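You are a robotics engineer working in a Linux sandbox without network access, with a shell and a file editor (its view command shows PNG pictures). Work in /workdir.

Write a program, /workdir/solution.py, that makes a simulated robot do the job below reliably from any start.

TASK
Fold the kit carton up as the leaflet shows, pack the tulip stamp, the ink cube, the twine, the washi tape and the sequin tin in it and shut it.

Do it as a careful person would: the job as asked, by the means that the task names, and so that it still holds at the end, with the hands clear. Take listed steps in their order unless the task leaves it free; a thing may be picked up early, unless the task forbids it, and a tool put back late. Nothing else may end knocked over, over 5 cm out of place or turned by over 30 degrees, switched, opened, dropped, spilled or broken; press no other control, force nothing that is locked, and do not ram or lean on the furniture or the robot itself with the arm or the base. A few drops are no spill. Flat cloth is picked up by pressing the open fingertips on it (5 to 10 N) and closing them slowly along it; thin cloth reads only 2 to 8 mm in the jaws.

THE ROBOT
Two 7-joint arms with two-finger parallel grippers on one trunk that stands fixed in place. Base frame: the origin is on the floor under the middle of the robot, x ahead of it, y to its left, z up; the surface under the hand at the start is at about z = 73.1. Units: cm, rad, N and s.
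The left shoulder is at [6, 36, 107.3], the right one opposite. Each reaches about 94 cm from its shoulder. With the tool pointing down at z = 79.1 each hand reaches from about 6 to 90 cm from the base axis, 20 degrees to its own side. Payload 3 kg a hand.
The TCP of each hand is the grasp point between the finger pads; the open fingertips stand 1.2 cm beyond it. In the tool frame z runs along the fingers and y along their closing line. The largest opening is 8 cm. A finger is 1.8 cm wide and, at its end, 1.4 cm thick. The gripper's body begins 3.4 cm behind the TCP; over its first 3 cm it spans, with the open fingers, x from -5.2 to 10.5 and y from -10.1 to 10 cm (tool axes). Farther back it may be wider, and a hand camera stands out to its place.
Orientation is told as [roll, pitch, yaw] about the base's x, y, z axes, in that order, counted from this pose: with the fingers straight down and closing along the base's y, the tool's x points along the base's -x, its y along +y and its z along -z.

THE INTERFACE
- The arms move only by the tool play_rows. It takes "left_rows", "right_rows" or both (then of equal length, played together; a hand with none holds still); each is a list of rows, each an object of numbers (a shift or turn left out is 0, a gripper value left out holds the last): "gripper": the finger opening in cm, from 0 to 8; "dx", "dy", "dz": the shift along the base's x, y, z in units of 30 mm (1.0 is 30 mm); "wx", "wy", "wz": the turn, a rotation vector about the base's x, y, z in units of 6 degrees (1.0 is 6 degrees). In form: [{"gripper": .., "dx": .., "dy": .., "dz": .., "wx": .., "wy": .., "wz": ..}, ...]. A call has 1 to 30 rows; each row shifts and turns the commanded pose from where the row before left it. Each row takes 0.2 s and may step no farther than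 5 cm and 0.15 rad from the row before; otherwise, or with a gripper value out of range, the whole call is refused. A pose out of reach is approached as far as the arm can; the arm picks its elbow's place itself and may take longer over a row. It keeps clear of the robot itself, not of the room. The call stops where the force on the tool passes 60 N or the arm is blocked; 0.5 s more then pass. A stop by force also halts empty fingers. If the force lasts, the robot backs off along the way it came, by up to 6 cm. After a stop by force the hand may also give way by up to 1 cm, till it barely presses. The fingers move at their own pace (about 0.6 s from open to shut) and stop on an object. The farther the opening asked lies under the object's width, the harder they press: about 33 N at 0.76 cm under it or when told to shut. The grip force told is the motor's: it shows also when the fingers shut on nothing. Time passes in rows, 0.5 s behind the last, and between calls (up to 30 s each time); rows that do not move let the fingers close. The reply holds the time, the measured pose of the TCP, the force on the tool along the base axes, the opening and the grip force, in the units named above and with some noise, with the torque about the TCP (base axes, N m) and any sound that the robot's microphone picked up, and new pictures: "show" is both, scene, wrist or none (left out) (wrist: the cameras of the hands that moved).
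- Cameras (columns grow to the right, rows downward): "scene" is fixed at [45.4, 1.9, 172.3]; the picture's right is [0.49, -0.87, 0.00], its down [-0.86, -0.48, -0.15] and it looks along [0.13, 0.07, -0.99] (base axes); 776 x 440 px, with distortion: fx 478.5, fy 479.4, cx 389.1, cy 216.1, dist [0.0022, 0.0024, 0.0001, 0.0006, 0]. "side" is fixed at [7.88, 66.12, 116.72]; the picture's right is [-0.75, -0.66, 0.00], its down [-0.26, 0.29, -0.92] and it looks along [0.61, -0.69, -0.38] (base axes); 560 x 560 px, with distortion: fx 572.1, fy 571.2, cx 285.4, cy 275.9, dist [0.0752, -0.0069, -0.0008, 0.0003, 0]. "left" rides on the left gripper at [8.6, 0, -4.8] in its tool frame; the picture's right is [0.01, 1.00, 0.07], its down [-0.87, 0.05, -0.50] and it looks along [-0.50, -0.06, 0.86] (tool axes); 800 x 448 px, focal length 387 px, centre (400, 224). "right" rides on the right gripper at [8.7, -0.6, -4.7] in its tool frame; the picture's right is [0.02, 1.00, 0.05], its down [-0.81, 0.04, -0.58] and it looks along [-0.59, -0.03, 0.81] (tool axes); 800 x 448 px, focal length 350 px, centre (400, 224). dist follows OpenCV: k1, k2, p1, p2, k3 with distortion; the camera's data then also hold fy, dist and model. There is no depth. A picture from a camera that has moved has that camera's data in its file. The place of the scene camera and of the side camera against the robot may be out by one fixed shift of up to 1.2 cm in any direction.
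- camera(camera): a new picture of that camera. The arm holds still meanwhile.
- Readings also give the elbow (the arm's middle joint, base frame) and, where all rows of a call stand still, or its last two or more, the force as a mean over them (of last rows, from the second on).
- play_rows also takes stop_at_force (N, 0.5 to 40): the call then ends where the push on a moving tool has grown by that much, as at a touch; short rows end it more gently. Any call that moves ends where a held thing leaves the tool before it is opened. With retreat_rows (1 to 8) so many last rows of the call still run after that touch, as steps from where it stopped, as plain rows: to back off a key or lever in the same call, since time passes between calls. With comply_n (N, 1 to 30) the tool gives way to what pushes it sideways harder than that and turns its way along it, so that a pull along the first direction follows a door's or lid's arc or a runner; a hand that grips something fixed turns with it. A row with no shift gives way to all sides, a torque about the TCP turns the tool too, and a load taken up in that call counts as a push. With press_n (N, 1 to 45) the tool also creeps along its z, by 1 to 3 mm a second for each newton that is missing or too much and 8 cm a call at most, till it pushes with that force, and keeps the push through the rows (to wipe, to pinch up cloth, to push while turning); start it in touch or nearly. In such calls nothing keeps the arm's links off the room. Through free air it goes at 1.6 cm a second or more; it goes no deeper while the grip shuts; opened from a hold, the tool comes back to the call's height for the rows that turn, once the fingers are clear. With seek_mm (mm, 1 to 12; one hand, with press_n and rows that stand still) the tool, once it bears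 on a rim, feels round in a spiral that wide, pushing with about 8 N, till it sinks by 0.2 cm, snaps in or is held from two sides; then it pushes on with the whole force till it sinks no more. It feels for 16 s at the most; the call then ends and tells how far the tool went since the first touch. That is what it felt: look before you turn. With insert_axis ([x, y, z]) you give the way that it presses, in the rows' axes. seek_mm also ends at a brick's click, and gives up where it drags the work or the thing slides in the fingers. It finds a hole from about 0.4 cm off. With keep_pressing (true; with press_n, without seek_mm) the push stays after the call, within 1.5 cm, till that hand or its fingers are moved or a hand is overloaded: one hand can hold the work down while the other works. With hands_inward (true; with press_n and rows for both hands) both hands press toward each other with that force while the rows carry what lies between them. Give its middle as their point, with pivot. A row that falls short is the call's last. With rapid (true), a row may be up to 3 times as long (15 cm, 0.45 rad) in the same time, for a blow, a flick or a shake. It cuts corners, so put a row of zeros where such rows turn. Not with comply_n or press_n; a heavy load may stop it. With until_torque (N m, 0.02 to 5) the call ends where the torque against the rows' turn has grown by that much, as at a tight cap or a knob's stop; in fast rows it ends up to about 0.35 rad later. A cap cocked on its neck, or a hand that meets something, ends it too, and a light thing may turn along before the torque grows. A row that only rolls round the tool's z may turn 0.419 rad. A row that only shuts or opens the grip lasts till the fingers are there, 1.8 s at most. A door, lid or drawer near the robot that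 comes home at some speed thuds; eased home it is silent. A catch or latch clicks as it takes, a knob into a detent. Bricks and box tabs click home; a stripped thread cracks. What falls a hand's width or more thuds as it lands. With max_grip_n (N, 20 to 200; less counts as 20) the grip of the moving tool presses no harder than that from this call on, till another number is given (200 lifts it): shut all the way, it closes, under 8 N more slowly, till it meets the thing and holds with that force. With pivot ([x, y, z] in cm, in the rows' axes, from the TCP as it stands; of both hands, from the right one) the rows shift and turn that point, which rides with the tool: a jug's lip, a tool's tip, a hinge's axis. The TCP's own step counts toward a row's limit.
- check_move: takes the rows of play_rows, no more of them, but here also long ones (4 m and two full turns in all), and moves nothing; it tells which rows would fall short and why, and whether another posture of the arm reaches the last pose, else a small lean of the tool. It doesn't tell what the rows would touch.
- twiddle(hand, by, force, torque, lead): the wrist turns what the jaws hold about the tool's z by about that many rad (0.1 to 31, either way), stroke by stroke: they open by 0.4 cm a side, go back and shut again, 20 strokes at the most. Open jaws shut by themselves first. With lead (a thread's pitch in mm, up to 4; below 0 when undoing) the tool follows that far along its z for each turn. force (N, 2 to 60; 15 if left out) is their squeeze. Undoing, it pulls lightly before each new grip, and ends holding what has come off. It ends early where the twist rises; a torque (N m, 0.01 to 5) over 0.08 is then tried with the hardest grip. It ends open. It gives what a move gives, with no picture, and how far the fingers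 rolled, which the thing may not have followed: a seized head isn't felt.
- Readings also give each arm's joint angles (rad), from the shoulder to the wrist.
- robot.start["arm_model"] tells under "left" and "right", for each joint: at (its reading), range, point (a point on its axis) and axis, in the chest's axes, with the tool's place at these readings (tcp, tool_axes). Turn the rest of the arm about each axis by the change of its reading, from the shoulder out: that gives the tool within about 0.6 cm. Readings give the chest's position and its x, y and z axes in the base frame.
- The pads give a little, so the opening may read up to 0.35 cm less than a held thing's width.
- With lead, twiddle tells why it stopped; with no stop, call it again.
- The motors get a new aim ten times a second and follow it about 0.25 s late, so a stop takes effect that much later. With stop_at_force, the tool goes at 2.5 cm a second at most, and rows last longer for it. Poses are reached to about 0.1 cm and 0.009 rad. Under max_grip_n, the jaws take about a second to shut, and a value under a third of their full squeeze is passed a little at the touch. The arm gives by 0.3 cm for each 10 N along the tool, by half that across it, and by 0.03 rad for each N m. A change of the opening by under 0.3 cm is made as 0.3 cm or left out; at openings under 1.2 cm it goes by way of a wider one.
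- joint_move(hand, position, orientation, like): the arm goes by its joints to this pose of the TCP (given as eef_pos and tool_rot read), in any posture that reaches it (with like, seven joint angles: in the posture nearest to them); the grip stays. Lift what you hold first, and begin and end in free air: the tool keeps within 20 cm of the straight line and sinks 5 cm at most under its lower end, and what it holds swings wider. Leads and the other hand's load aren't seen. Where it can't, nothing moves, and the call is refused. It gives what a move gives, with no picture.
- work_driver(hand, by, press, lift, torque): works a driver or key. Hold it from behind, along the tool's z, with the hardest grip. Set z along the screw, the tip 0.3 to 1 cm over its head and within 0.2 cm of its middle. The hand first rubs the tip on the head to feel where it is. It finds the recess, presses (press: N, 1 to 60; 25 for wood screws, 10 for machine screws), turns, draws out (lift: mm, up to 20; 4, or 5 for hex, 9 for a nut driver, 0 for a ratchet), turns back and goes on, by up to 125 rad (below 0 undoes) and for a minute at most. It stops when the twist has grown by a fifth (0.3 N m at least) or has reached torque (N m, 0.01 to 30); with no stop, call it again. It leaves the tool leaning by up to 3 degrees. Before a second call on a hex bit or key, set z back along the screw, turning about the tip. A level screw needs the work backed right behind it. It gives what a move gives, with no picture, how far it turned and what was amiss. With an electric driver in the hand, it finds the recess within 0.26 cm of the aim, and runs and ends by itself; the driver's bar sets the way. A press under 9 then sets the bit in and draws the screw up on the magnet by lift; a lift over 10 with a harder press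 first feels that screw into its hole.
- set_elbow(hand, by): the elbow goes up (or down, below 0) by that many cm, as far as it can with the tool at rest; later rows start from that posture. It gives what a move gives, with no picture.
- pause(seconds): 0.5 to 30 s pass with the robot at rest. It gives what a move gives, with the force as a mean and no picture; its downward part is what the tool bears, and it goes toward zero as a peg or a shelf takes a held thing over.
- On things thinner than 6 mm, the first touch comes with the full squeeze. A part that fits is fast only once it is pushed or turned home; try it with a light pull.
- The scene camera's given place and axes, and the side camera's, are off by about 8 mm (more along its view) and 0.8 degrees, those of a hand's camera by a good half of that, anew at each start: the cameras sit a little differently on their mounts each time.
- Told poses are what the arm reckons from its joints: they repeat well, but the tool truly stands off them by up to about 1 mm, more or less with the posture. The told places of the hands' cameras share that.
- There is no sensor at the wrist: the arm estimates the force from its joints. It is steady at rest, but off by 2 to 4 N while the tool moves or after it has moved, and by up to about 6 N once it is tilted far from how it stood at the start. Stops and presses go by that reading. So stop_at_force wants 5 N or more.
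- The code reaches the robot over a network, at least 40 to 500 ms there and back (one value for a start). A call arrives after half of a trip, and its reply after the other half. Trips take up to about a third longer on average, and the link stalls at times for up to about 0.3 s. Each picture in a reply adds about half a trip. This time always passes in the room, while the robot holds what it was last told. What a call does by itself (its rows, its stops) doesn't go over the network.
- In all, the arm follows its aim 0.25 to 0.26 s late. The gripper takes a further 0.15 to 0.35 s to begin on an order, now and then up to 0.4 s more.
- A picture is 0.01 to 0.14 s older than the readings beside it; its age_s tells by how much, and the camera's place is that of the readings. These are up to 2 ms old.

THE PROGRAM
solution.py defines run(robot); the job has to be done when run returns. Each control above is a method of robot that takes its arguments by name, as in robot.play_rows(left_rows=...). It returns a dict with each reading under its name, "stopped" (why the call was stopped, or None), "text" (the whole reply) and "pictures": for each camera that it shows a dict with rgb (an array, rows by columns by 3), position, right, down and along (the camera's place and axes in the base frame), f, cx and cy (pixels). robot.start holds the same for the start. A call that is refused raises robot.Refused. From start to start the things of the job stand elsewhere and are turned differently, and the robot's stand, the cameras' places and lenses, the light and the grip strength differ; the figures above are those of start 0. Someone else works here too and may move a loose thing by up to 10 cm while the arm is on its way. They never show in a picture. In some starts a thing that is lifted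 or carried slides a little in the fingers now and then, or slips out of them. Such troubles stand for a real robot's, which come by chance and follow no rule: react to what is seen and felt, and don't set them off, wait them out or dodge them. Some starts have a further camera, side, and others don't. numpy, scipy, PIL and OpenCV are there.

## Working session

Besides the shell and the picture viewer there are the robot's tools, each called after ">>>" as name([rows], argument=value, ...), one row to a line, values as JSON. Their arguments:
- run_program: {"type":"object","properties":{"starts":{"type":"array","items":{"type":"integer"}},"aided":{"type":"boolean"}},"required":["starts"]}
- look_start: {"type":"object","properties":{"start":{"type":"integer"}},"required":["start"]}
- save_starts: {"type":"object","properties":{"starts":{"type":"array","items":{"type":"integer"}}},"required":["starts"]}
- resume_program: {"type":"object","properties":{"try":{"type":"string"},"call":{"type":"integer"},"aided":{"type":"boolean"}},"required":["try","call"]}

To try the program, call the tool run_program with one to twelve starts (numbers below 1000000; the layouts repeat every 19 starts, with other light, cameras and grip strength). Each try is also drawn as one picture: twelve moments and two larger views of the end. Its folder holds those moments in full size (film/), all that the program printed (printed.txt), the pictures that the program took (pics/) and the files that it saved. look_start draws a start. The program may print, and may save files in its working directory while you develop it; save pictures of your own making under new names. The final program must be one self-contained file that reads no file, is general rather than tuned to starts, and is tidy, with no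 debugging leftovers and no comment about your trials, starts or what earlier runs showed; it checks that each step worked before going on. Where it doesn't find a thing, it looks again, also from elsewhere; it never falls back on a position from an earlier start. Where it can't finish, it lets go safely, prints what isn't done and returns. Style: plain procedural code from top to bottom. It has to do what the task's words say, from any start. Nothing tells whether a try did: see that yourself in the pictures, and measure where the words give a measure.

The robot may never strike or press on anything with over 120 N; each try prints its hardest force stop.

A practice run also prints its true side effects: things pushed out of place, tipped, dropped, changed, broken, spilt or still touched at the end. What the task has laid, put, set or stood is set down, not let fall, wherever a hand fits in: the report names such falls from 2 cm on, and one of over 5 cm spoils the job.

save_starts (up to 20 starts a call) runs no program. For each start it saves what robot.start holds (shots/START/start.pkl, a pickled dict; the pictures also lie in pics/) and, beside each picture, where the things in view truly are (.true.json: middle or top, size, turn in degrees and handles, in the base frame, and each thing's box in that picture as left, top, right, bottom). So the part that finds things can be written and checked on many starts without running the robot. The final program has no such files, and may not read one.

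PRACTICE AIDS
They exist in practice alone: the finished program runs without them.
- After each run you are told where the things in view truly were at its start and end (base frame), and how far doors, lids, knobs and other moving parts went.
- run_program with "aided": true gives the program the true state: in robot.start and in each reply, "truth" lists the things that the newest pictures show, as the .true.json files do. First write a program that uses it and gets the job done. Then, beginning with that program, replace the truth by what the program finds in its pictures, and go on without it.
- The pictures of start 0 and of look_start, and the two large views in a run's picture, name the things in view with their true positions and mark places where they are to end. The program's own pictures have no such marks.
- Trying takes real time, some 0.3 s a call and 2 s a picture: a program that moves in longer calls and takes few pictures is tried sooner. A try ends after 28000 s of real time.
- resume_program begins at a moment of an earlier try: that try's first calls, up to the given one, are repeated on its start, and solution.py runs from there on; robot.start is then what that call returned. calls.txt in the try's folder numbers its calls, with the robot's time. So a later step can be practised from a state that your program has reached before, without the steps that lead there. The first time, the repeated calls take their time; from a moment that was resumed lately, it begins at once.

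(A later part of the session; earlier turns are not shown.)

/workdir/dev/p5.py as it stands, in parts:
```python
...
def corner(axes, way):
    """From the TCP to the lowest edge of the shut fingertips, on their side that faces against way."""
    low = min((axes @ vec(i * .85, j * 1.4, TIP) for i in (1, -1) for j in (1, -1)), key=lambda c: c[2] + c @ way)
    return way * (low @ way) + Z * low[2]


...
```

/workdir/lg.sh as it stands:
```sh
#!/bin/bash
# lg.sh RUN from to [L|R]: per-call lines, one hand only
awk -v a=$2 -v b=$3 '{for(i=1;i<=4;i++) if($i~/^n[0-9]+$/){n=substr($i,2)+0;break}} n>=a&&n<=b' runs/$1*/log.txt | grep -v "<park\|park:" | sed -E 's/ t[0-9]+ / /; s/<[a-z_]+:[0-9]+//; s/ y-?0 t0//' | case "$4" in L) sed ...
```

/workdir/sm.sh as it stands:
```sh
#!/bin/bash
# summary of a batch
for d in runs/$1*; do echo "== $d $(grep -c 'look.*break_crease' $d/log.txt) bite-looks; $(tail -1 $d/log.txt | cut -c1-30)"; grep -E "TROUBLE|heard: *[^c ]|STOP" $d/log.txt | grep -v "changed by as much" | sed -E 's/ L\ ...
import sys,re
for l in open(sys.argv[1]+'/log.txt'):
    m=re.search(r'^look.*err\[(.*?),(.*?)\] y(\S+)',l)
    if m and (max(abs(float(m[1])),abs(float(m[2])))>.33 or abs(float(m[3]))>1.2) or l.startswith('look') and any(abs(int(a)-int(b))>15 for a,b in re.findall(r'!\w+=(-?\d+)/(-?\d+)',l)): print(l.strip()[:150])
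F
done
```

>>> run_program(starts=[68,54,76,80,81,82], aided=true)

```text
start 68: the program ran to its end; ended at 430 s after 154 calls; force stops 0; side effects: none; picture: runs/059_start68/film.png
truly, at the start (base frame, cm): kit carton middle [62.0, -15.3, 73.3], turned -22.0 degrees; tulip stamp middle [76.5, 23.5, 74.1], turned 86.0 degrees; kit carton inside top [62.0, -15.1, 73.4], turned -22.0 degrees; ink cube middle [87.9, 4.9, 74.1], turned -126.0 degrees; twine middle [79.3, -13.0, 74.2], turned -74.0 degrees; washi tape middle [75.9, -34.9, 74.0], turned -101.0 degrees; sequin tin middle [74.4, -26.8, 74.1], turned 152.0 degrees; model window wall middle [67.7, -42.4, 79.2], turned -19.0 degrees; model tulip middle [56.7, -44.1, 76.6], turned -109.0 degrees; kit carton wall top middle [56.7, -28.4, 73.3], turned to 0.0 degrees (shut 90.0, open 0.0); kit carton inner wall middle [55.6, -31.0, 73.3], turned to 0.0 degrees (shut 90.0, open 0.0); kit carton front wall middle [57.7, -25.7, 73.3], turned to 0.0 degrees (shut 90.0, open 0.0); kit carton left lid wing middle [61.3, 9.0, 73.3], turned to 0.0 degrees (shut 90.0, open 0.0); kit carton right front ear middle [67.7, -29.7, 73.3], turned to 0.0 degrees (shut 90.0, open 0.0); model clock wall middle [69.1, -48.3, 79.2], turned -19.0 degrees; kit carton lid flap middle [74.0, 14.6, 73.3], turned to -0.0 degrees (shut 90.0, open 0.0)
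truly, at the end (base frame, cm): kit carton middle [62.0, -15.3, 73.3], turned -22.0 degrees; tulip stamp middle [82.7, 23.4, 74.1], turned 179.0 degrees; kit carton inside top [62.0, -15.1, 73.4], turned -22.0 degrees; ink cube middle [84.4, 35.5, 74.1], turned -92.0 degrees; twine middle [81.3, -19.0, 74.2], turned -89.0 degrees; washi tape middle [80.0, -35.0, 74.0], turned -42.0 degrees; sequin tin middle [80.0, -28.4, 74.1], turned 137.0 degrees; model tulip middle [56.7, -44.1, 76.6], turned -109.0 degrees; model desk top middle [48.7, -61.8, 73.6], turned -69.0 degrees; model drawer unit middle [56.9, -60.9, 76.0], turned -66.0 degrees; model window wall middle [67.7, -42.4, 79.2], turned -19.0 degrees; model clock wall middle [69.1, -48.3, 79.2], turned -19.0 degrees; model book chest middle [48.5, -77.3, 74.8], turned -70.0 degrees; wall rack middle [64.7, -43.9, 74.4], turned -109.0 degrees; kit carton inner wall middle [55.6, -31.0, 73.3], turned to -0.0 degrees (shut 90.0, open 0.0); kit carton wall top middle [56.7, -28.4, 73.3], turned to 0.0 degrees (shut 90.0, open 0.0)
truly, parts that move: kit carton wall top turns from 90 (shut) to 0 (open) degrees: 0 at the start, 0 to 0 on the way, 0 at the end; kit carton inner wall turns from 90 (shut) to 0 (open) degrees: 0 at the start, 0 to 0 on the way, -0 at the end; kit carton front wall turns from 90 (shut) to 0 (open) degrees: 0 at the start, 0 to 0 on the way, 0 at the end; kit carton left lid wing turns from 90 (shut) to 0 (open) degrees: 0 at the start, 0 to 0 on the way, -0 at the end; kit carton right front ear turns from 90 (shut) to 0 (open) degrees: 0 at the start, 0 to 0 on the way, 0 at the end; kit carton lid flap turns from 90 (shut) to 0 (open) degrees: -0 at the start, -0 to -0 on the way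, 0 at the end; kit carton left front ear turns from 90 (shut) to 0 (open) degrees: 0 at the start, 0 to 0 on the way, 0 at the end; kit carton left back ear turns from 90 (shut) to 0 (open) degrees: -0 at the start, -0 to -0 on the way, 0 at the end
lay_out: stopped in row 10 (left hand): the held thing left the tool; the commanded pose is now the measured one
lay_out: the hands cannot get at the blank
lay_out: the hands cannot get at the blank
lay_out: the hands cannot get at the blank

start 54: the program ran to its end; ended at 1983 s after 722 calls; force stops 0; side effects: none; picture: runs/059_start54/film.png
truly, at the start (base frame, cm): kit carton middle [61.0, 16.9, 72.5], turned -171.0 degrees; tulip stamp middle [79.0, -2.0, 73.3], turned -132.0 degrees; kit carton inside top [61.0, 16.7, 72.6], turned -171.0 degrees; ink cube middle [77.2, 16.4, 73.3], turned -179.0 degrees; twine middle [78.2, 25.9, 73.3], turned -143.0 degrees; washi tape middle [84.1, -16.2, 73.2], turned -7.0 degrees; sequin tin middle [77.2, 32.3, 73.2], turned -99.0 degrees; model window wall middle [65.7, -30.7, 78.8], turned 34.0 degrees; model clock wall middle [71.6, -33.4, 78.8], turned 34.0 degrees; kit carton lid flap middle [66.2, -14.8, 72.5], turned to 0.0 degrees (shut 90.0, open 0.0); kit carton right lid wing middle [55.0, -6.6, 72.5], turned to 0.0 degrees (shut 90.0, open 0.0); kit carton right front ear middle [48.6, 26.3, 72.5], turned to -0.0 degrees (shut 90.0, open 0.0); kit carton lid middle [64.5, -4.7, 72.5], turned to 0.1 degrees (shut 90.0, open 0.0); model tulip middle [60.1, -41.0, 76.0], turned -56.0 degrees; wall rack middle [65.0, -34.2, 73.7], turned -56.0 degrees; kit carton inner wall middle [58.2, 33.6, 72.5], turned to -0.0 degrees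 (shut 90.0, open 0.0)
truly, at the end (base frame, cm): kit carton middle [53.7, -8.0, 72.5], turned 0.0 degrees; tulip stamp middle [49.5, -8.0, 73.6], turned -178.0 degrees; kit carton inside top [53.7, -7.8, 72.6], turned 0.0 degrees; ink cube middle [53.9, -7.9, 73.6], turned -179.0 degrees; twine middle [58.5, -7.8, 73.6], turned -142.0 degrees; washi tape middle [54.0, -12.6, 73.5], turned 82.0 degrees; sequin tin middle [53.8, -3.0, 73.5], turned -146.0 degrees; model tulip middle [60.1, -41.0, 76.0], turned -56.0 degrees; model desk top middle [58.5, -53.7, 72.8], turned -112.0 degrees; model book chest middle [57.4, -70.9, 74.0], turned -90.0 degrees; model drawer unit middle [69.0, -53.9, 75.2], turned -112.0 degrees; model window wall middle [65.7, -30.7, 78.8], turned 34.0 degrees; wall rack middle [65.0, -34.2, 73.7], turned -56.0 degrees
truly, parts that move: kit carton lid flap turns from 90 (shut) to 0 (open) degrees: 0 at the start, 0 to 100.1 on the way, 88.1 at the end; kit carton right lid wing turns from 90 (shut) to 0 (open) degrees: 0 at the start, 0 to 163 on the way, 96.5 at the end; kit carton right front ear turns from 90 (shut) to 0 (open) degrees: -0 at the start, -50.8 to 152.7 on the way, 89.6 at the end; kit carton lid turns from 90 (shut) to 0 (open) degrees: 0.1 at the start, -2.1 to 91.5 on the way, 91.5 at the end; kit carton inner wall turns from 90 (shut) to 0 (open) degrees: -0 at the start, -0 to 120.7 on the way, 91.5 at the end; kit carton left lid wing turns from 90 (shut) to 0 (open) degrees: 0 at the start, 0 to 162.5 on the way, 96.3 at the end; kit carton right back ear turns from 90 (shut) to 0 (open) degrees: -0 at the start, -50.8 to 152 on the way, 89.4 at the end; kit carton wall top turns from 90 (shut) to 0 (open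) degrees: -0 at the start, -0 to 89.3 on the way, 87.7 at the end
The carton is folded, packed and shut.

start 76: the program ran to its end; ended at 1635 s after 628 calls; force stops 0; side effects: none; picture: runs/059_start76/film.png
truly, at the start (base frame, cm): kit carton middle [57.8, 1.0, 73.3], turned -15.0 degrees; tulip stamp middle [80.3, -19.2, 74.1], turned 31.0 degrees; kit carton inside top [57.8, 1.2, 73.4], turned -15.0 degrees; ink cube middle [83.8, 30.2, 74.0], turned -174.0 degrees; twine middle [68.0, 35.3, 74.4], turned -81.0 degrees; washi tape middle [76.5, 0.9, 74.1], turned 75.0 degrees; sequin tin middle [74.4, 20.3, 74.3], turned -117.0 degrees; kit carton left lid wing middle [54.0, 25.0, 73.3], turned to 0.0 degrees (shut 90.0, open 0.0); kit carton lid middle [63.3, 22.2, 73.3], turned to 0.0 degrees (shut 90.0, open 0.0); kit carton lid flap middle [65.9, 32.1, 73.3], turned to -0.0 degrees (shut 90.0, open 0.0); kit carton left back ear middle [50.3, 14.6, 73.3], turned to 0.0 degrees (shut 90.0, open 0.0); model window wall middle [72.2, -33.1, 79.4], turned -4.0 degrees; kit carton right front ear middle [65.3, -12.6, 73.3], turned to 0.0 degrees (shut 90.0, open 0.0); kit carton back wall middle [60.6, 11.9, 73.3], turned to -0.0 degrees (shut 90.0, open 0.0); kit carton inner wall middle [53.5, -15.4, 73.3], turned to 0.0 degrees (shut 90.0, open 0.0); kit carton wall top middle [54.2, -12.6, 73.3], turned to 0.0 degrees (shut 90.0, open 0.0)
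truly, at the end (base frame, cm): kit carton middle [53.0, -4.8, 73.3], turned 0.0 degrees; tulip stamp middle [48.6, -4.6, 74.4], turned 0.0 degrees; kit carton inside top [53.0, -4.7, 73.4], turned 0.0 degrees; ink cube middle [53.4, -4.7, 74.3], turned -91.0 degrees; twine middle [57.5, -4.7, 74.5], turned -82.0 degrees; washi tape middle [52.9, -9.4, 74.4], turned -1.0 degrees; sequin tin middle [53.1, 0.1, 74.3], turned 137.0 degrees; model desk top middle [51.7, -52.8, 73.6], turned -105.0 degrees; model drawer unit middle [60.8, -46.5, 76.0], turned -67.0 degrees; model book chest middle [53.0, -67.8, 74.7], turned -92.0 degrees; model tulip middle [61.7, -37.7, 76.7], turned -94.0 degrees
truly, parts that move: kit carton left lid wing turns from 90 (shut) to 0 (open) degrees: 0 at the start, 0 to 164.3 on the way, 95.7 at the end; kit carton lid turns from 90 (shut) to 0 (open) degrees: 0 at the start, -1.5 to 91.3 on the way, 91.3 at the end; kit carton lid flap turns from 90 (shut) to 0 (open) degrees: -0 at the start, -0 to 102.7 on the way, 88.1 at the end; kit carton left back ear turns from 90 (shut) to 0 (open) degrees: 0 at the start, -62.4 to 151.5 on the way, 89.4 at the end; kit carton right front ear turns from 90 (shut) to 0 (open) degrees: 0 at the start, -54.4 to 151.7 on the way, 89.6 at the end; kit carton back wall turns from 90 (shut) to 0 (open) degrees: -0 at the start, -2.5 to 90.5 on the way, 87.4 at the end; kit carton inner wall turns from 90 (shut) to 0 (open) degrees: 0 at the start, 0 to 118.7 on the way, 91.6 at the end; kit carton wall top turns from 90 (shut) to 0 (open) degrees: 0 at the start, 0 to 89 on the way, 87.6 at the end
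The carton is folded, packed and shut.

start 80: the program ran to its end; ended at 1540 s after 603 calls; force stops 0; side effects: none; picture: runs/059_start80/film.png
truly, at the start (base frame, cm): kit carton middle [53.5, -10.4, 72.2], turned -5.0 degrees; tulip stamp middle [76.8, -11.5, 73.0], turned 150.0 degrees; kit carton inside top [53.5, -10.3, 72.3], turned -5.0 degrees; ink cube middle [73.0, -0.7, 73.0], turned 44.0 degrees; twine middle [77.5, 3.8, 73.1], turned -100.0 degrees; washi tape middle [75.9, 19.1, 73.0], turned -51.0 degrees; sequin tin middle [71.8, -19.2, 72.9], turned -71.0 degrees; kit carton wall top middle [52.2, -24.5, 72.2], turned to -0.0 degrees (shut 90.0, open 0.0); kit carton front wall middle [52.4, -21.6, 72.2], turned to -0.0 degrees (shut 90.0, open 0.0); kit carton inner wall middle [51.9, -27.3, 72.2], turned to -0.0 degrees (shut 90.0, open 0.0); kit carton left front ear middle [41.8, -20.7, 72.2], turned to -0.0 degrees (shut 90.0, open 0.0); model window wall middle [56.4, -45.1, 78.4], turned 44.0 degrees; kit carton right front ear middle [63.1, -22.6, 72.2], turned to -0.0 degrees (shut 90.0, open 0.0); kit carton left side middle [42.8, -9.5, 72.2], turned to -0.0 degrees (shut 90.0, open 0.0); kit carton right lid wing middle [65.1, 10.8, 72.2], turned to 0.0 degrees (shut 90.0, open 0.0); kit carton lid flap middle [56.4, 21.6, 72.2], turned to 0.0 degrees (shut 90.0, open 0.0)
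truly, at the end (base frame, cm): kit carton middle [52.4, -14.2, 72.2], turned 0.0 degrees; tulip stamp middle [48.1, -14.0, 73.3], turned 172.0 degrees; kit carton inside top [52.4, -14.1, 72.3], turned 0.0 degrees; ink cube middle [52.6, -13.7, 73.3], turned 0.0 degrees; twine middle [57.0, -13.8, 73.4], turned -101.0 degrees; washi tape middle [52.4, -18.9, 73.3], turned -127.0 degrees; sequin tin middle [52.5, -8.7, 73.2], turned -11.0 degrees; model tulip middle [52.8, -56.1, 75.7], turned -46.0 degrees; model window wall middle [56.4, -45.1, 78.4], turned 44.0 degrees; model clock wall middle [62.6, -46.5, 78.4], turned 44.0 degrees; wall rack middle [56.4, -48.5, 73.4], turned -46.0 degrees; model desk top middle [50.8, -67.7, 72.5], turned -47.0 degrees; model drawer unit middle [65.2, -56.2, 75.1], turned -33.0 degrees; kit carton wall top middle [52.4, -22.6, 77.3], turned to 88.1 degrees (shut 90.0, open 0.0); model book chest middle [47.0, -79.3, 73.6], turned -99.0 degrees; kit carton left front ear middle [47.2, -22.6, 74.8], turned to 89.6 degrees (shut 90.0, open 0.0)
truly, parts that move: kit carton wall top turns from 90 (shut) to 0 (open) degrees: -0 at the start, -0 to 89.4 on the way, 88.1 at the end; kit carton front wall turns from 90 (shut) to 0 (open) degrees: -0 at the start, -0 to 91.3 on the way, 89.4 at the end; kit carton inner wall turns from 90 (shut) to 0 (open) degrees: -0 at the start, -0 to 121.3 on the way, 91.1 at the end; kit carton left front ear turns from 90 (shut) to 0 (open) degrees: -0 at the start, -51.2 to 154 on the way, 89.6 at the end; kit carton right front ear turns from 90 (shut) to 0 (open) degrees: -0 at the start, -58.6 to 149.1 on the way, 89.6 at the end; kit carton left side turns from 90 (shut) to 0 (open)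 degrees: -0 at the start, -0 to 152.5 on the way, 89.2 at the end; kit carton right lid wing turns from 90 (shut) to 0 (open) degrees: 0 at the start, 0 to 157.9 on the way, 93.8 at the end; kit carton lid flap turns from 90 (shut) to 0 (open) degrees: 0 at the start, 0 to 100.3 on the way, 88.1 at the end
The carton is folded, packed and shut.

start 81: the program ran to its end; ended at 1775 s after 656 calls; force stops 1, the hardest at 60 N; side effects: none; picture: runs/059_start81/film.png
truly, at the start (base frame, cm): kit carton middle [53.2, 5.5, 72.4], turned -42.0 degrees; tulip stamp middle [75.3, 21.4, 73.6], turned -104.0 degrees; kit carton inside top [53.3, 5.6, 72.6], turned -42.0 degrees; ink cube middle [71.6, -13.4, 73.3], turned 124.0 degrees; twine middle [69.3, -24.9, 73.3], turned -5.0 degrees; washi tape middle [73.8, -4.4, 73.3], turned -161.0 degrees; sequin tin middle [77.0, 7.1, 73.2], turned 88.0 degrees; kit carton right front ear middle [53.6, -10.0, 72.4], turned to 0.0 degrees (shut 90.0, open 0.0); kit carton left lid wing middle [60.9, 28.5, 72.4], turned to 0.0 degrees (shut 90.0, open 0.0); model window wall middle [54.9, -43.2, 78.7], turned -9.0 degrees; kit carton left back ear middle [52.7, 20.9, 72.4], turned to 0.0 degrees (shut 90.0, open 0.0); kit carton inner wall middle [41.8, -7.1, 72.4], turned to 0.0 degrees (shut 90.0, open 0.0); kit carton wall top middle [43.7, -5.0, 72.4], turned to 0.0 degrees (shut 90.0, open 0.0); kit carton lid middle [67.9, 21.8, 72.4], turned to 0.0 degrees (shut 90.0, open 0.0); kit carton front wall middle [45.6, -2.9, 72.4], turned to -0.0 degrees (shut 90.0, open 0.0); kit carton right side middle [61.1, -1.7, 72.4], turned to 0.0 degrees (shut 90.0, open 0.0)
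truly, at the end (base frame, cm): kit carton middle [52.2, -20.5, 72.4], turned 0.0 degrees; tulip stamp middle [48.1, -20.3, 73.6], turned -180.0 degrees; kit carton inside top [52.2, -20.3, 72.6], turned 0.0 degrees; ink cube middle [52.5, -20.2, 73.6], turned 90.0 degrees; twine middle [57.0, -20.3, 73.6], turned -6.0 degrees; washi tape middle [52.4, -25.1, 73.6], turned -86.0 degrees; sequin tin middle [52.4, -15.4, 73.5], turned 28.0 degrees; model tulip middle [43.8, -47.0, 76.0], turned -99.0 degrees; model window wall middle [54.9, -43.2, 78.7], turned -9.0 degrees; model clock wall middle [57.5, -49.2, 78.7], turned -9.0 degrees; model drawer unit middle [48.8, -56.4, 75.1], turned -83.0 degrees; model desk top middle [37.7, -56.7, 72.8], turned -119.0 degrees; wall rack middle [52.1, -45.3, 73.6], turned -99.0 degrees; model drawer unit middle [57.4, -56.4, 75.1], turned -81.0 degrees; kit carton wall top middle [52.3, -28.8, 77.6], turned to 89.8 degrees (shut 90.0, open 0.0); kit carton left front ear middle [47.1, -28.8, 75.0], turned to 89.6 degrees (shut 90.0, open 0.0)
truly, parts that move: kit carton right front ear turns from 90 (shut) to 0 (open) degrees: 0 at the start, -56 to 149.8 on the way, 89.6 at the end; kit carton left lid wing turns from 90 (shut) to 0 (open) degrees: 0 at the start, 0 to 163 on the way, 97.3 at the end; kit carton left back ear turns from 90 (shut) to 0 (open) degrees: 0 at the start, -48.4 to 154.3 on the way, 91.3 at the end; kit carton inner wall turns from 90 (shut) to 0 (open) degrees: 0 at the start, 0 to 102.6 on the way, 89.4 at the end; kit carton wall top turns from 90 (shut) to 0 (open) degrees: 0 at the start, 0 to 94.4 on the way, 89.8 at the end; kit carton lid turns from 90 (shut) to 0 (open) degrees: 0 at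 the start, -2.5 to 48 on the way, 20.5 at the end; kit carton front wall turns from 90 (shut) to 0 (open) degrees: -0 at the start, -0 to 90.6 on the way, 89.4 at the end; kit carton right side turns from 90 (shut) to 0 (open) degrees: 0 at the start, 0 to 154 on the way, 90 at the end
raise_sides: stopped in row 9 (right hand): the force on the tool passed its limit at 60 N (the readings are from after the stop); the commanded pose is now the measured one
The carton is folded, packed and shut.

start 82: the program ran to its end; ended at 1841 s after 652 calls; force stops 0; side effects: none; picture: runs/059_start82/film.png
truly, at the start (base frame, cm): kit carton middle [47.5, -15.3, 73.5], turned 38.0 degrees; tulip stamp middle [65.5, 16.4, 74.3], turned -113.0 degrees; kit carton inside top [47.4, -15.2, 73.6], turned 38.0 degrees; ink cube middle [63.5, 4.2, 74.3], turned 173.0 degrees; twine middle [70.9, -6.5, 74.3], turned -26.0 degrees; washi tape middle [70.4, -19.0, 74.2], turned -13.0 degrees; sequin tin middle [74.4, 27.9, 74.2], turned -40.0 degrees; kit carton front wall middle [54.4, -24.2, 73.5], turned to -0.0 degrees (shut 90.0, open 0.0); kit carton wall top middle [56.2, -26.5, 73.5], turned to -0.0 degrees (shut 90.0, open 0.0); kit carton inner wall middle [58.0, -28.7, 73.5], turned to -0.0 degrees (shut 90.0, open 0.0); kit carton right front ear middle [62.9, -17.6, 73.5], turned to -0.0 degrees (shut 90.0, open 0.0); kit carton right side middle [56.0, -8.7, 73.5], turned to -0.0 degrees (shut 90.0, open 0.0); kit carton left front ear middle [46.0, -30.8, 73.5], turned to -0.0 degrees (shut 90.0, open 0.0); kit carton left side middle [39.1, -21.9, 73.5], turned to 0.0 degrees (shut 90.0, open 0.0); model window wall middle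 [50.3, -41.0, 79.6], turned 12.0 degrees; kit carton back wall middle [40.6, -6.5, 73.5], turned to -0.0 degrees (shut 90.0, open 0.0)
truly, at the end (base frame, cm): kit carton middle [51.9, -8.7, 73.5], turned 1.0 degrees; tulip stamp middle [47.6, -8.2, 74.6], turned -179.0 degrees; kit carton inside top [51.9, -8.5, 73.6], turned 1.0 degrees; ink cube middle [52.1, -8.3, 74.6], turned -179.0 degrees; twine middle [56.5, -8.1, 74.6], turned -25.0 degrees; washi tape middle [52.1, -13.6, 74.5], turned 93.0 degrees; sequin tin middle [52.1, -3.5, 74.5], turned -128.0 degrees; model tulip middle [41.4, -48.4, 76.9], turned -78.0 degrees; model window wall middle [50.3, -41.0, 79.6], turned 12.0 degrees; model clock wall middle [54.7, -45.5, 79.6], turned 12.0 degrees; model drawer unit middle [50.8, -54.2, 76.1], turned -104.0 degrees; wall rack middle [48.4, -43.9, 74.6], turned -78.0 degrees; model desk top middle [34.7, -61.8, 73.8], turned -146.0 degrees; model drawer unit middle [60.5, -56.2, 76.1], turned -133.0 degrees; model floor middle [47.8, -73.1, 74.2], turned -107.0 degrees; model book chest middle [33.4, -75.8, 75.0], turned -107.0 degrees
truly, parts that move: kit carton front wall turns from 90 (shut) to 0 (open) degrees: -0 at the start, -0 to 90.7 on the way, 89.4 at the end; kit carton wall top turns from 90 (shut) to 0 (open) degrees: -0 at the start, -0 to 89.4 on the way, 89.3 at the end; kit carton inner wall turns from 90 (shut) to 0 (open) degrees: -0 at the start, -0 to 110.9 on the way, 89.9 at the end; kit carton right front ear turns from 90 (shut) to 0 (open) degrees: -0 at the start, -59.9 to 150.7 on the way, 89.6 at the end; kit carton right side turns from 90 (shut) to 0 (open) degrees: -0 at the start, -0 to 155.8 on the way, 89.2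 at the end; kit carton left front ear turns from 90 (shut) to 0 (open) degrees: -0 at the start, -62 to 151.2 on the way, 89.6 at the end; kit carton left side turns from 90 (shut) to 0 (open) degrees: 0 at the start, 0 to 156.9 on the way, 89.2 at the end; kit carton back wall turns from 90 (shut) to 0 (open) degrees: -0 at the start, -1.9 to 90.5 on the way, 87.5 at the end
The carton is folded, packed and shut.
```

```bash
cd /workdir; ./sm.sh 059; grep -c "^found.*\[" runs/059*/log.txt
```

```text
== runs/059_start54 12 bite-looks; END 723 1982.7
  n361 t1015 lock_front:1145 STOP:row 10 (right hand): the held thing left the tool; the commanded pose is now the measured
== runs/059_start68 0 bite-looks; TROUBLE n155 the hands cannot 
  n68 t187 lift:490<travel:516 heard: thud
TROUBLE n68 stopped in row 10 (left hand): the held thing left the tool; the commanded pose is now the measured one
TROUBLE n151 the hands cannot get at the blank
TROUBLE n153 the hands cannot get at the blank
TROUBLE n155 the hands cannot get at the blank
== runs/059_start76 13 bite-looks; END 629 1635.3
  n281 t746 lock_front:1145 STOP:row 10 (right hand): the held thing left the tool; the commanded pose is now the measured
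  n286 t757 lock_front:1145 STOP:row 9 (right hand): the held thing left the tool; the commanded pose is now the measured 
look n380 break_crease seen94 err[0.07,0.36] y0.1 fw=20
look n433 hold_tray seen225 err[-0.11,-0.35] y0.1 bac=9
look n626 shut seen168 err[-0.05,-0.35] y-0.4 fbe=78 bac=83 lid=94 fla=90
== runs/059_start80 13 bite-looks; END 604 1539.5
== runs/059_start81 13 bite-looks; END 657 1775.1
  n128 t347 load:951<break_crease:966 STOP:row 9 (right hand): the force on the tool passed its limit at 60 N (the readings are from
TROUBLE n128 stopped in row 9 (right hand): the force on the tool passed its limit at 60 N (the readings are from after the stop); the commanded pose is now the me
look n288 break_crease seen117 err[-0.00,0.06] y0.2 !top=24/8 !inn=0/19
look n654 shut seen109 err[0.02,10.67] y0.5 bac=92 !lid=87/20 !fla=90/58
== runs/059_start82 12 bite-looks; END 653 1840.7
look n385 break_crease seen65 err[0.34,0.14] y0.5 !ns=77/89 fla=20
look n389 break_crease seen85 err[0.38,0.02] y0.4 !ns=77/89
look n400 break_crease seen84 err[0.35,-0.02] y0.7 !ns=77/89 fw=22
runs/059_start54/log.txt:0
runs/059_start68/log.txt:1
runs/059_start76/log.txt:0
runs/059_start80/log.txt:0
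runs/059_start81/log.txt:0
runs/059_start82/log.txt:0
```

```bash
cd /workdir && ./lg.sh 059_start81 624 655 | sed -E 's/ (wash|ink |tuli|twin|sequ)\[[^]]*\]t[0-9]+//g' | cut -c1-170; ./lg.sh 059_start81 124 129 R | cut -c1-150;  ./lg.sh 059_start68 66 69 L | cut -c1-150; grep -E "^found|STEP" runs/059_start68/log.txt | cut -c1-120
```

```text
found n624 all right yaw0 lean0 wash:0.96/0.12 ink :0.82/0.14 tuli:0.94/0.11 twin:0.83/0.04 sequ:0.95/0.09
STEP 12 shut n625 at 52.22,-10.73,0.52,72.17
  n626 travel:518 L[-11.65,62.86,33.84] F[-0,2,-0] g8.0 R[0.02,-10.15,17.97] F[2,0,0] g8.0 C[-0.1,0.0,0.2] y-1 t0
look n628 shut seen264 err[-0.03,0.01] y0.3
  n629 travel:518 L[0.03,44.02,22.02] F[-2,1,-2] g8.0 R[0.22,-10.19,17.97] F[1,-0,-1] g8.0 C[0.0,-0.0,0.2]
  n630 shut:1287 L[0.01,41.45,10.02] F[0,2,0] g8.0 R[0.22,-10.19,17.97] F[1,-0,-1] g8.0 C[0.0,-0.0,0.2]
  n631 shut:1288 L[0.00,41.46,10.03] F[-0,1,1] g8.0 R[0.01,-9.99,6.82] F[1,-0,0] g8.0 C[0.0,-0.0,0.2]
  n632 shut:1289 L[0.00,41.45,10.03] F[-0,2,2] g8.0 R[0.05,-9.97,5.39] F[2,0,-0] g8.0 C[0.0,0.4,0.2]
  n633 shut:1290 L[-0.07,28.09,5.62] F[-1,3,0] g8.0 R[0.05,-10.00,5.41] F[3,0,-0] g8.0 C[0.1,0.4,0.2]
  n634 shut:1291 L[-0.00,7.72,19.68] F[-1,4,1] g8.0 R[0.05,-10.01,5.41] F[3,-0,-1] g8.0 C[0.1,0.3,0.2] lid=10
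  n635 shut:1292 L[-0.02,5.67,10.28] F[0,3,2] g8.0 R[0.05,-10.00,5.41] F[3,0,-1] g8.0 C[0.1,0.3,0.2] bac=90 lid=48
  n636 shut:1293 L[-0.03,5.62,10.29] F[0,2,1] g8.0 R[0.01,-10.01,7.07] F[2,0,-2] g8.0 C[0.1,-1.4,0.2] lid=35 twin[56.9,-1
  n637 shut:1294 L[-0.00,5.62,10.27] F[0,2,-0] g8.0 R[-0.02,-15.59,7.29] F[2,1,-1] g8.0 C[0.1,-8.4,0.2] bac=57 lid=24 twi
  n638 shut:1295 L[-0.01,4.52,8.82] F[-1,4,-1] g8.0 R[-0.01,-15.58,7.30] F[2,1,-1] g8.0 C[0.1,-9.4,0.2] twin[57.0,-20.0,1
  n639 shut:1298 L[0.00,4.55,8.82] F[-2,3,-2] g8.0 R[0.07,-6.64,14.53] F[1,-1,-1] g4.4 C[0.1,-9.7,0.2] bac=54 sequ[52.4,-
  n640 shut:1300 L[-0.01,4.54,8.82] F[-2,3,-1] g8.0 R[0.04,-6.69,10.48] F[1,-0,0] g4.4 C[0.1,-9.8,0.2]
  n641 shut:1301 L[-0.02,10.19,4.44] F[-0,3,-0] g8.0 R[0.03,-6.69,10.49] F[1,-0,0] g4.4 C[0.1,-9.8,0.2] bac=45 lid=20
  n642 shut:1303 L[-0.02,10.21,4.43] F[-1,3,-1] g8.0 R[0.03,-5.97,9.87] F[2,-1,0] g4.4 C[0.1,-9.8,0.2]
  n643 shut:1303 L[-0.02,10.22,4.43] F[-0,3,-1] g8.0 R[0.06,-5.18,9.63] F[1,-2,0] g4.4 C[0.1,-9.8,0.2]
  n644 shut:1303 L[-0.02,10.22,4.43] F[-1,3,-1] g8.0 R[0.05,-5.52,7.73] F[-0,-0,0] g4.4 C[0.1,-9.8,0.2]
  n645 shut:1304 L[-0.02,10.21,4.43] F[-0,3,-1] g8.0 R[0.04,-5.51,7.74] F[-1,-0,0] g8.0 C[0.1,-9.8,0.2]
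  n646 shut:1306 L[-0.02,10.22,4.43] F[-0,3,-1] g8.0 R[0.04,-7.78,6.22] F[1,1,0] g8.0 C[0.1,-9.8,0.2]
  n647 dwell:419 L[-0.02,10.21,4.43] F[-0,3,-0] g8.0 R[0.05,-7.77,6.23] F[1,1,0] g8.0 C[0.1,-9.8,0.2]
  n648 lift:490 L[-0.02,10.21,4.43] F[-0,3,-0] g8.0 R[0.00,-7.86,17.97] F[0,-0,-2] g8.0 C[0.1,-9.8,0.2]
  n649 shut:1310 L[-0.02,17.40,12.04] F[-1,3,0] g8.0 R[0.01,-7.84,17.95] F[0,-0,-2] g8.0 C[0.1,-9.8,0.2]
  n650 lift:490 L[-0.03,17.38,22.03] F[-2,3,-2] g8.0 R[0.01,-7.84,17.95] F[1,-0,-1] g8.0 C[0.1,-9.8,0.2]
look n654 shut seen109 err[0.02,10.67] y0.5 bac=92 !lid=87/20 !fla=90/58
  n655 lift:490 L[-11.63,61.90,33.89] F[-0,3,0] g8.0 R[-0.05,-8.62,21.97] F[1,0,-2] g8.0 C[-0.0,-10.7,0.2]
  n124 break_crease:960 R[-15.73,-6.44,12.37] F[1,-1,-0] g0.0 C[0.1,-0.0,0.2]
look n126 break_crease seen119 err[-0.01,0.01] y0.1
  n127 break_crease:965 R[-15.74,-6.51,2.31] F[0,-1,-1] g0.0 C[0.0,-0.0,0.2]
  n128 load:951 R[-14.58,-6.40,1.58] F[1,-1,-1] g1.0 C[0.7,0.2,0.2] y1 t0 STOP:row 9 (right hand): the force on the tool passed its limit at 60 N (the
TROUBLE n128 stopped in row 9 (right hand): the force on the tool passed its limit at 60 N (the readings are from after the stop); the commanded pose 
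  n129 dwell:419 R[-14.54,-6.43,1.54] F[1,-1,1] g0.0 C[0.8,0.1,0.2] y1 t0
  n66 pick_up:719 L[16.01,28.63,1.98] F[0,1,1] g5.8 C[0.1,0.0,0.2]
  n67 pick_up:721 L[16.01,28.60,1.98] F[0,1,1] g3.46 C[0.1,0.0,0.2]
  n68 lift:490 L[16.03,28.63,16.14] F[0,1,1] g2.49 C[0.1,0.0,0.2] ink [84.5,5.8,1.2]t174 STOP:row 10 (left hand): the held thing left the tool; the co
TROUBLE n68 stopped in row 10 (left hand): the held thing left the tool; the commanded pose is now the measured one
  n69 dwell:419 L[16.02,28.65,16.14] F[0,1,1] g0.0 C[0.1,0.0,0.2]
STEP 0 survey n3 t8 at 0.00,0.00,0.00,73.00
STEP 1 lay_out n41 t114 at 61.91,-15.29,337.74,73.15
found n44 tulip stamp left yaw-90 lean0 tuli:0.85/0.16
found n63 ink cube left yaw-202 lean33 ink :0.91/0.05
STEP 1 lay_out n74 t207 at 61.91,-15.29,337.74,73.15
found n75 ['ink cube'] left yaw0 lean0
found n84 ink cube left yaw-38 lean18 ink :0.69/0.28
found n101 twine right yaw15 lean0 twin:0.93/0.22
found n118 sequin tin right yaw15 lean0 wash:0.84/0.25 sequ:0.94/0.10
found n135 washi tape right yaw30 lean20 wash:0.90/0.10
STEP 1 lay_out n152 t426 at 61.91,-15.29,337.74,73.15
STEP 1 lay_out n154 t430 at 61.91,-15.29,337.74,73.15
```

```bash
cd /workdir && ./lg.sh 059_start81 120 150 | grep -v "travel\|lift\|let_go" | cut -c1-170; python3 - <<'F'
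import pickle,zlib,base64,glob,numpy as np
for f in sorted(glob.glob('runs/059*/job02*')):
    i,n,s=pickle.loads(zlib.decompress(base64.b64decode(open(f).read())));t=s['table'];st=s['state']
    a=np.radians(st['yaw']);R=np.array([[np.cos(a),-np.sin(a)],[np.sin(a),np.cos(a)]]);p=np.array([st['x'],st['y']])+R@[-13.27,-6.5]
    print(f,t.corner.round(1),t.yaw,'edge inward',((p-t.corner)@t.axes)[0].round(2))
F
grep -h "load:" runs/059*/log.txt | grep -o "R\[-1[45][^]]*\] F\[[^]]*\]" | head -14 | tr '\n' ' '
```

```text
look n120 raise_sides seen121 err[-0.00,0.04] y0.1
  n121 hold_down:930 L[-0.10,1.97,2.75] F[-1,2,-0] g8.0 R[-11.95,-14.91,14.02] F[1,-0,-1] g0.0 C[0.0,-0.0,0.3]
  n122 hold_down:931 L[0.04,1.91,1.83] F[-5,4,33] g8.0 R[-12.03,-14.92,14.04] F[1,-0,-1] g0.0 C[0.1,-0.0,0.2]
  n123 raise_sides:1010 L[0.04,1.91,1.83] F[-5,4,33] g8.0 R[-12.03,-14.92,14.03] F[1,-0,-1] g0.0 C[0.1,-0.0,0.2]
  n124 break_crease:960 L[0.04,1.90,1.83] F[-4,4,33] g8.0 R[-15.73,-6.44,12.37] F[1,-1,-0] g0.0 C[0.1,-0.0,0.2]
look n126 break_crease seen119 err[-0.01,0.01] y0.1
  n127 break_crease:965 L[-0.05,1.93,1.83] F[-4,4,33] g8.0 R[-15.74,-6.51,2.31] F[0,-1,-1] g0.0 C[0.0,-0.0,0.2]
  n128 load:951 L[-0.01,1.91,1.88] F[-0,4,1] g7.98 R[-14.58,-6.40,1.58] F[1,-1,-1] g1.0 C[0.7,0.2,0.2] y1 t0 STOP:row 9 (right hand): the force on the tool passed its lim
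TROUBLE n128 stopped in row 9 (right hand): the force on the tool passed its limit at 60 N (the readings are from after the stop); the commanded pose is now the me
  n129 dwell:419 L[-0.03,1.90,1.88] F[-1,3,3] g8.0 R[-14.54,-6.43,1.54] F[1,-1,1] g0.0 C[0.8,0.1,0.2] y1 t0
STEP 2 raise_sides n139 at 51.29,-1.79,356.08,72.17
look n145 raise_sides seen123 err[0.04,0.09] y0.2
  n146 hold_down:930 L[-0.00,2.02,2.79] F[-2,2,0] g8.0 R[-13.08,-15.05,13.93] F[2,1,-0] g0.0 C[-0.0,-0.1,0.3]
  n147 hold_down:931 L[0.05,1.98,1.86] F[-5,4,34] g8.0 R[-13.16,-15.03,13.97] F[2,1,-0] g0.0 C[0.1,-0.1,0.2]
  n148 raise_sides:1010 L[0.06,1.98,1.86] F[-5,4,35] g8.0 R[-12.09,-15.10,14.02] F[1,1,0] g0.0 C[0.1,-0.1,0.2]
  n149 break_crease:960 L[0.06,1.97,1.86] F[-5,4,35] g8.0 R[-15.80,-6.58,12.28] F[2,-1,-0] g0.0 C[0.1,-0.1,0.2]
runs/059_start54/job02_185.b64 [37.1 36.2] 6.0 edge inward -0.05
runs/059_start76/job02_94.b64 [37.6 40.1] 3.5 edge inward -0.11
runs/059_start80/job02_75.b64 [35.8 30.8] 3.0 edge inward 1.04
runs/059_start81/job02_114.b64 [41.6 35.9] -6.5 edge inward 0.84
runs/059_start81/job02_139.b64 [41.6 35.9] -6.5 edge inward 0.96
runs/059_start82/job02_132.b64 [34.6 38.1] -4.5 edge inward 6.44
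R[-14.78,-6.47,1.32] F[-14,-2,5] R[-14.42,-6.42,1.36] F[-6,0,0] R[-14.89,-6.60,1.34] F[-13,-4,4] R[-14.87,-6.66,1.31] F[-10,-1,4] R[-14.55,-6.71,1.41] F[-5,-1,2] R[-14.50,-6.71,1.38] F[-14,-0,4] R[-14.44,-6.73,1.42] F[-4,0,0] R[-14.31,-6.72,1.36] F[-9,-0,0] R[-14.50,-6.44,1.39] F[-8,0,5] R[-14.40,-6.46,1.39] F[-10,-0,7] R[-14.35,-6.54,1.43] F[-2,-0,4] R[-14.21,-6.48,1.44] F[-7,-1,6] R[-14.58,-6.40,1.58] F[1,-1,-1] R[-14.52,-6.55,1.57] F[-5,0,9] 
```

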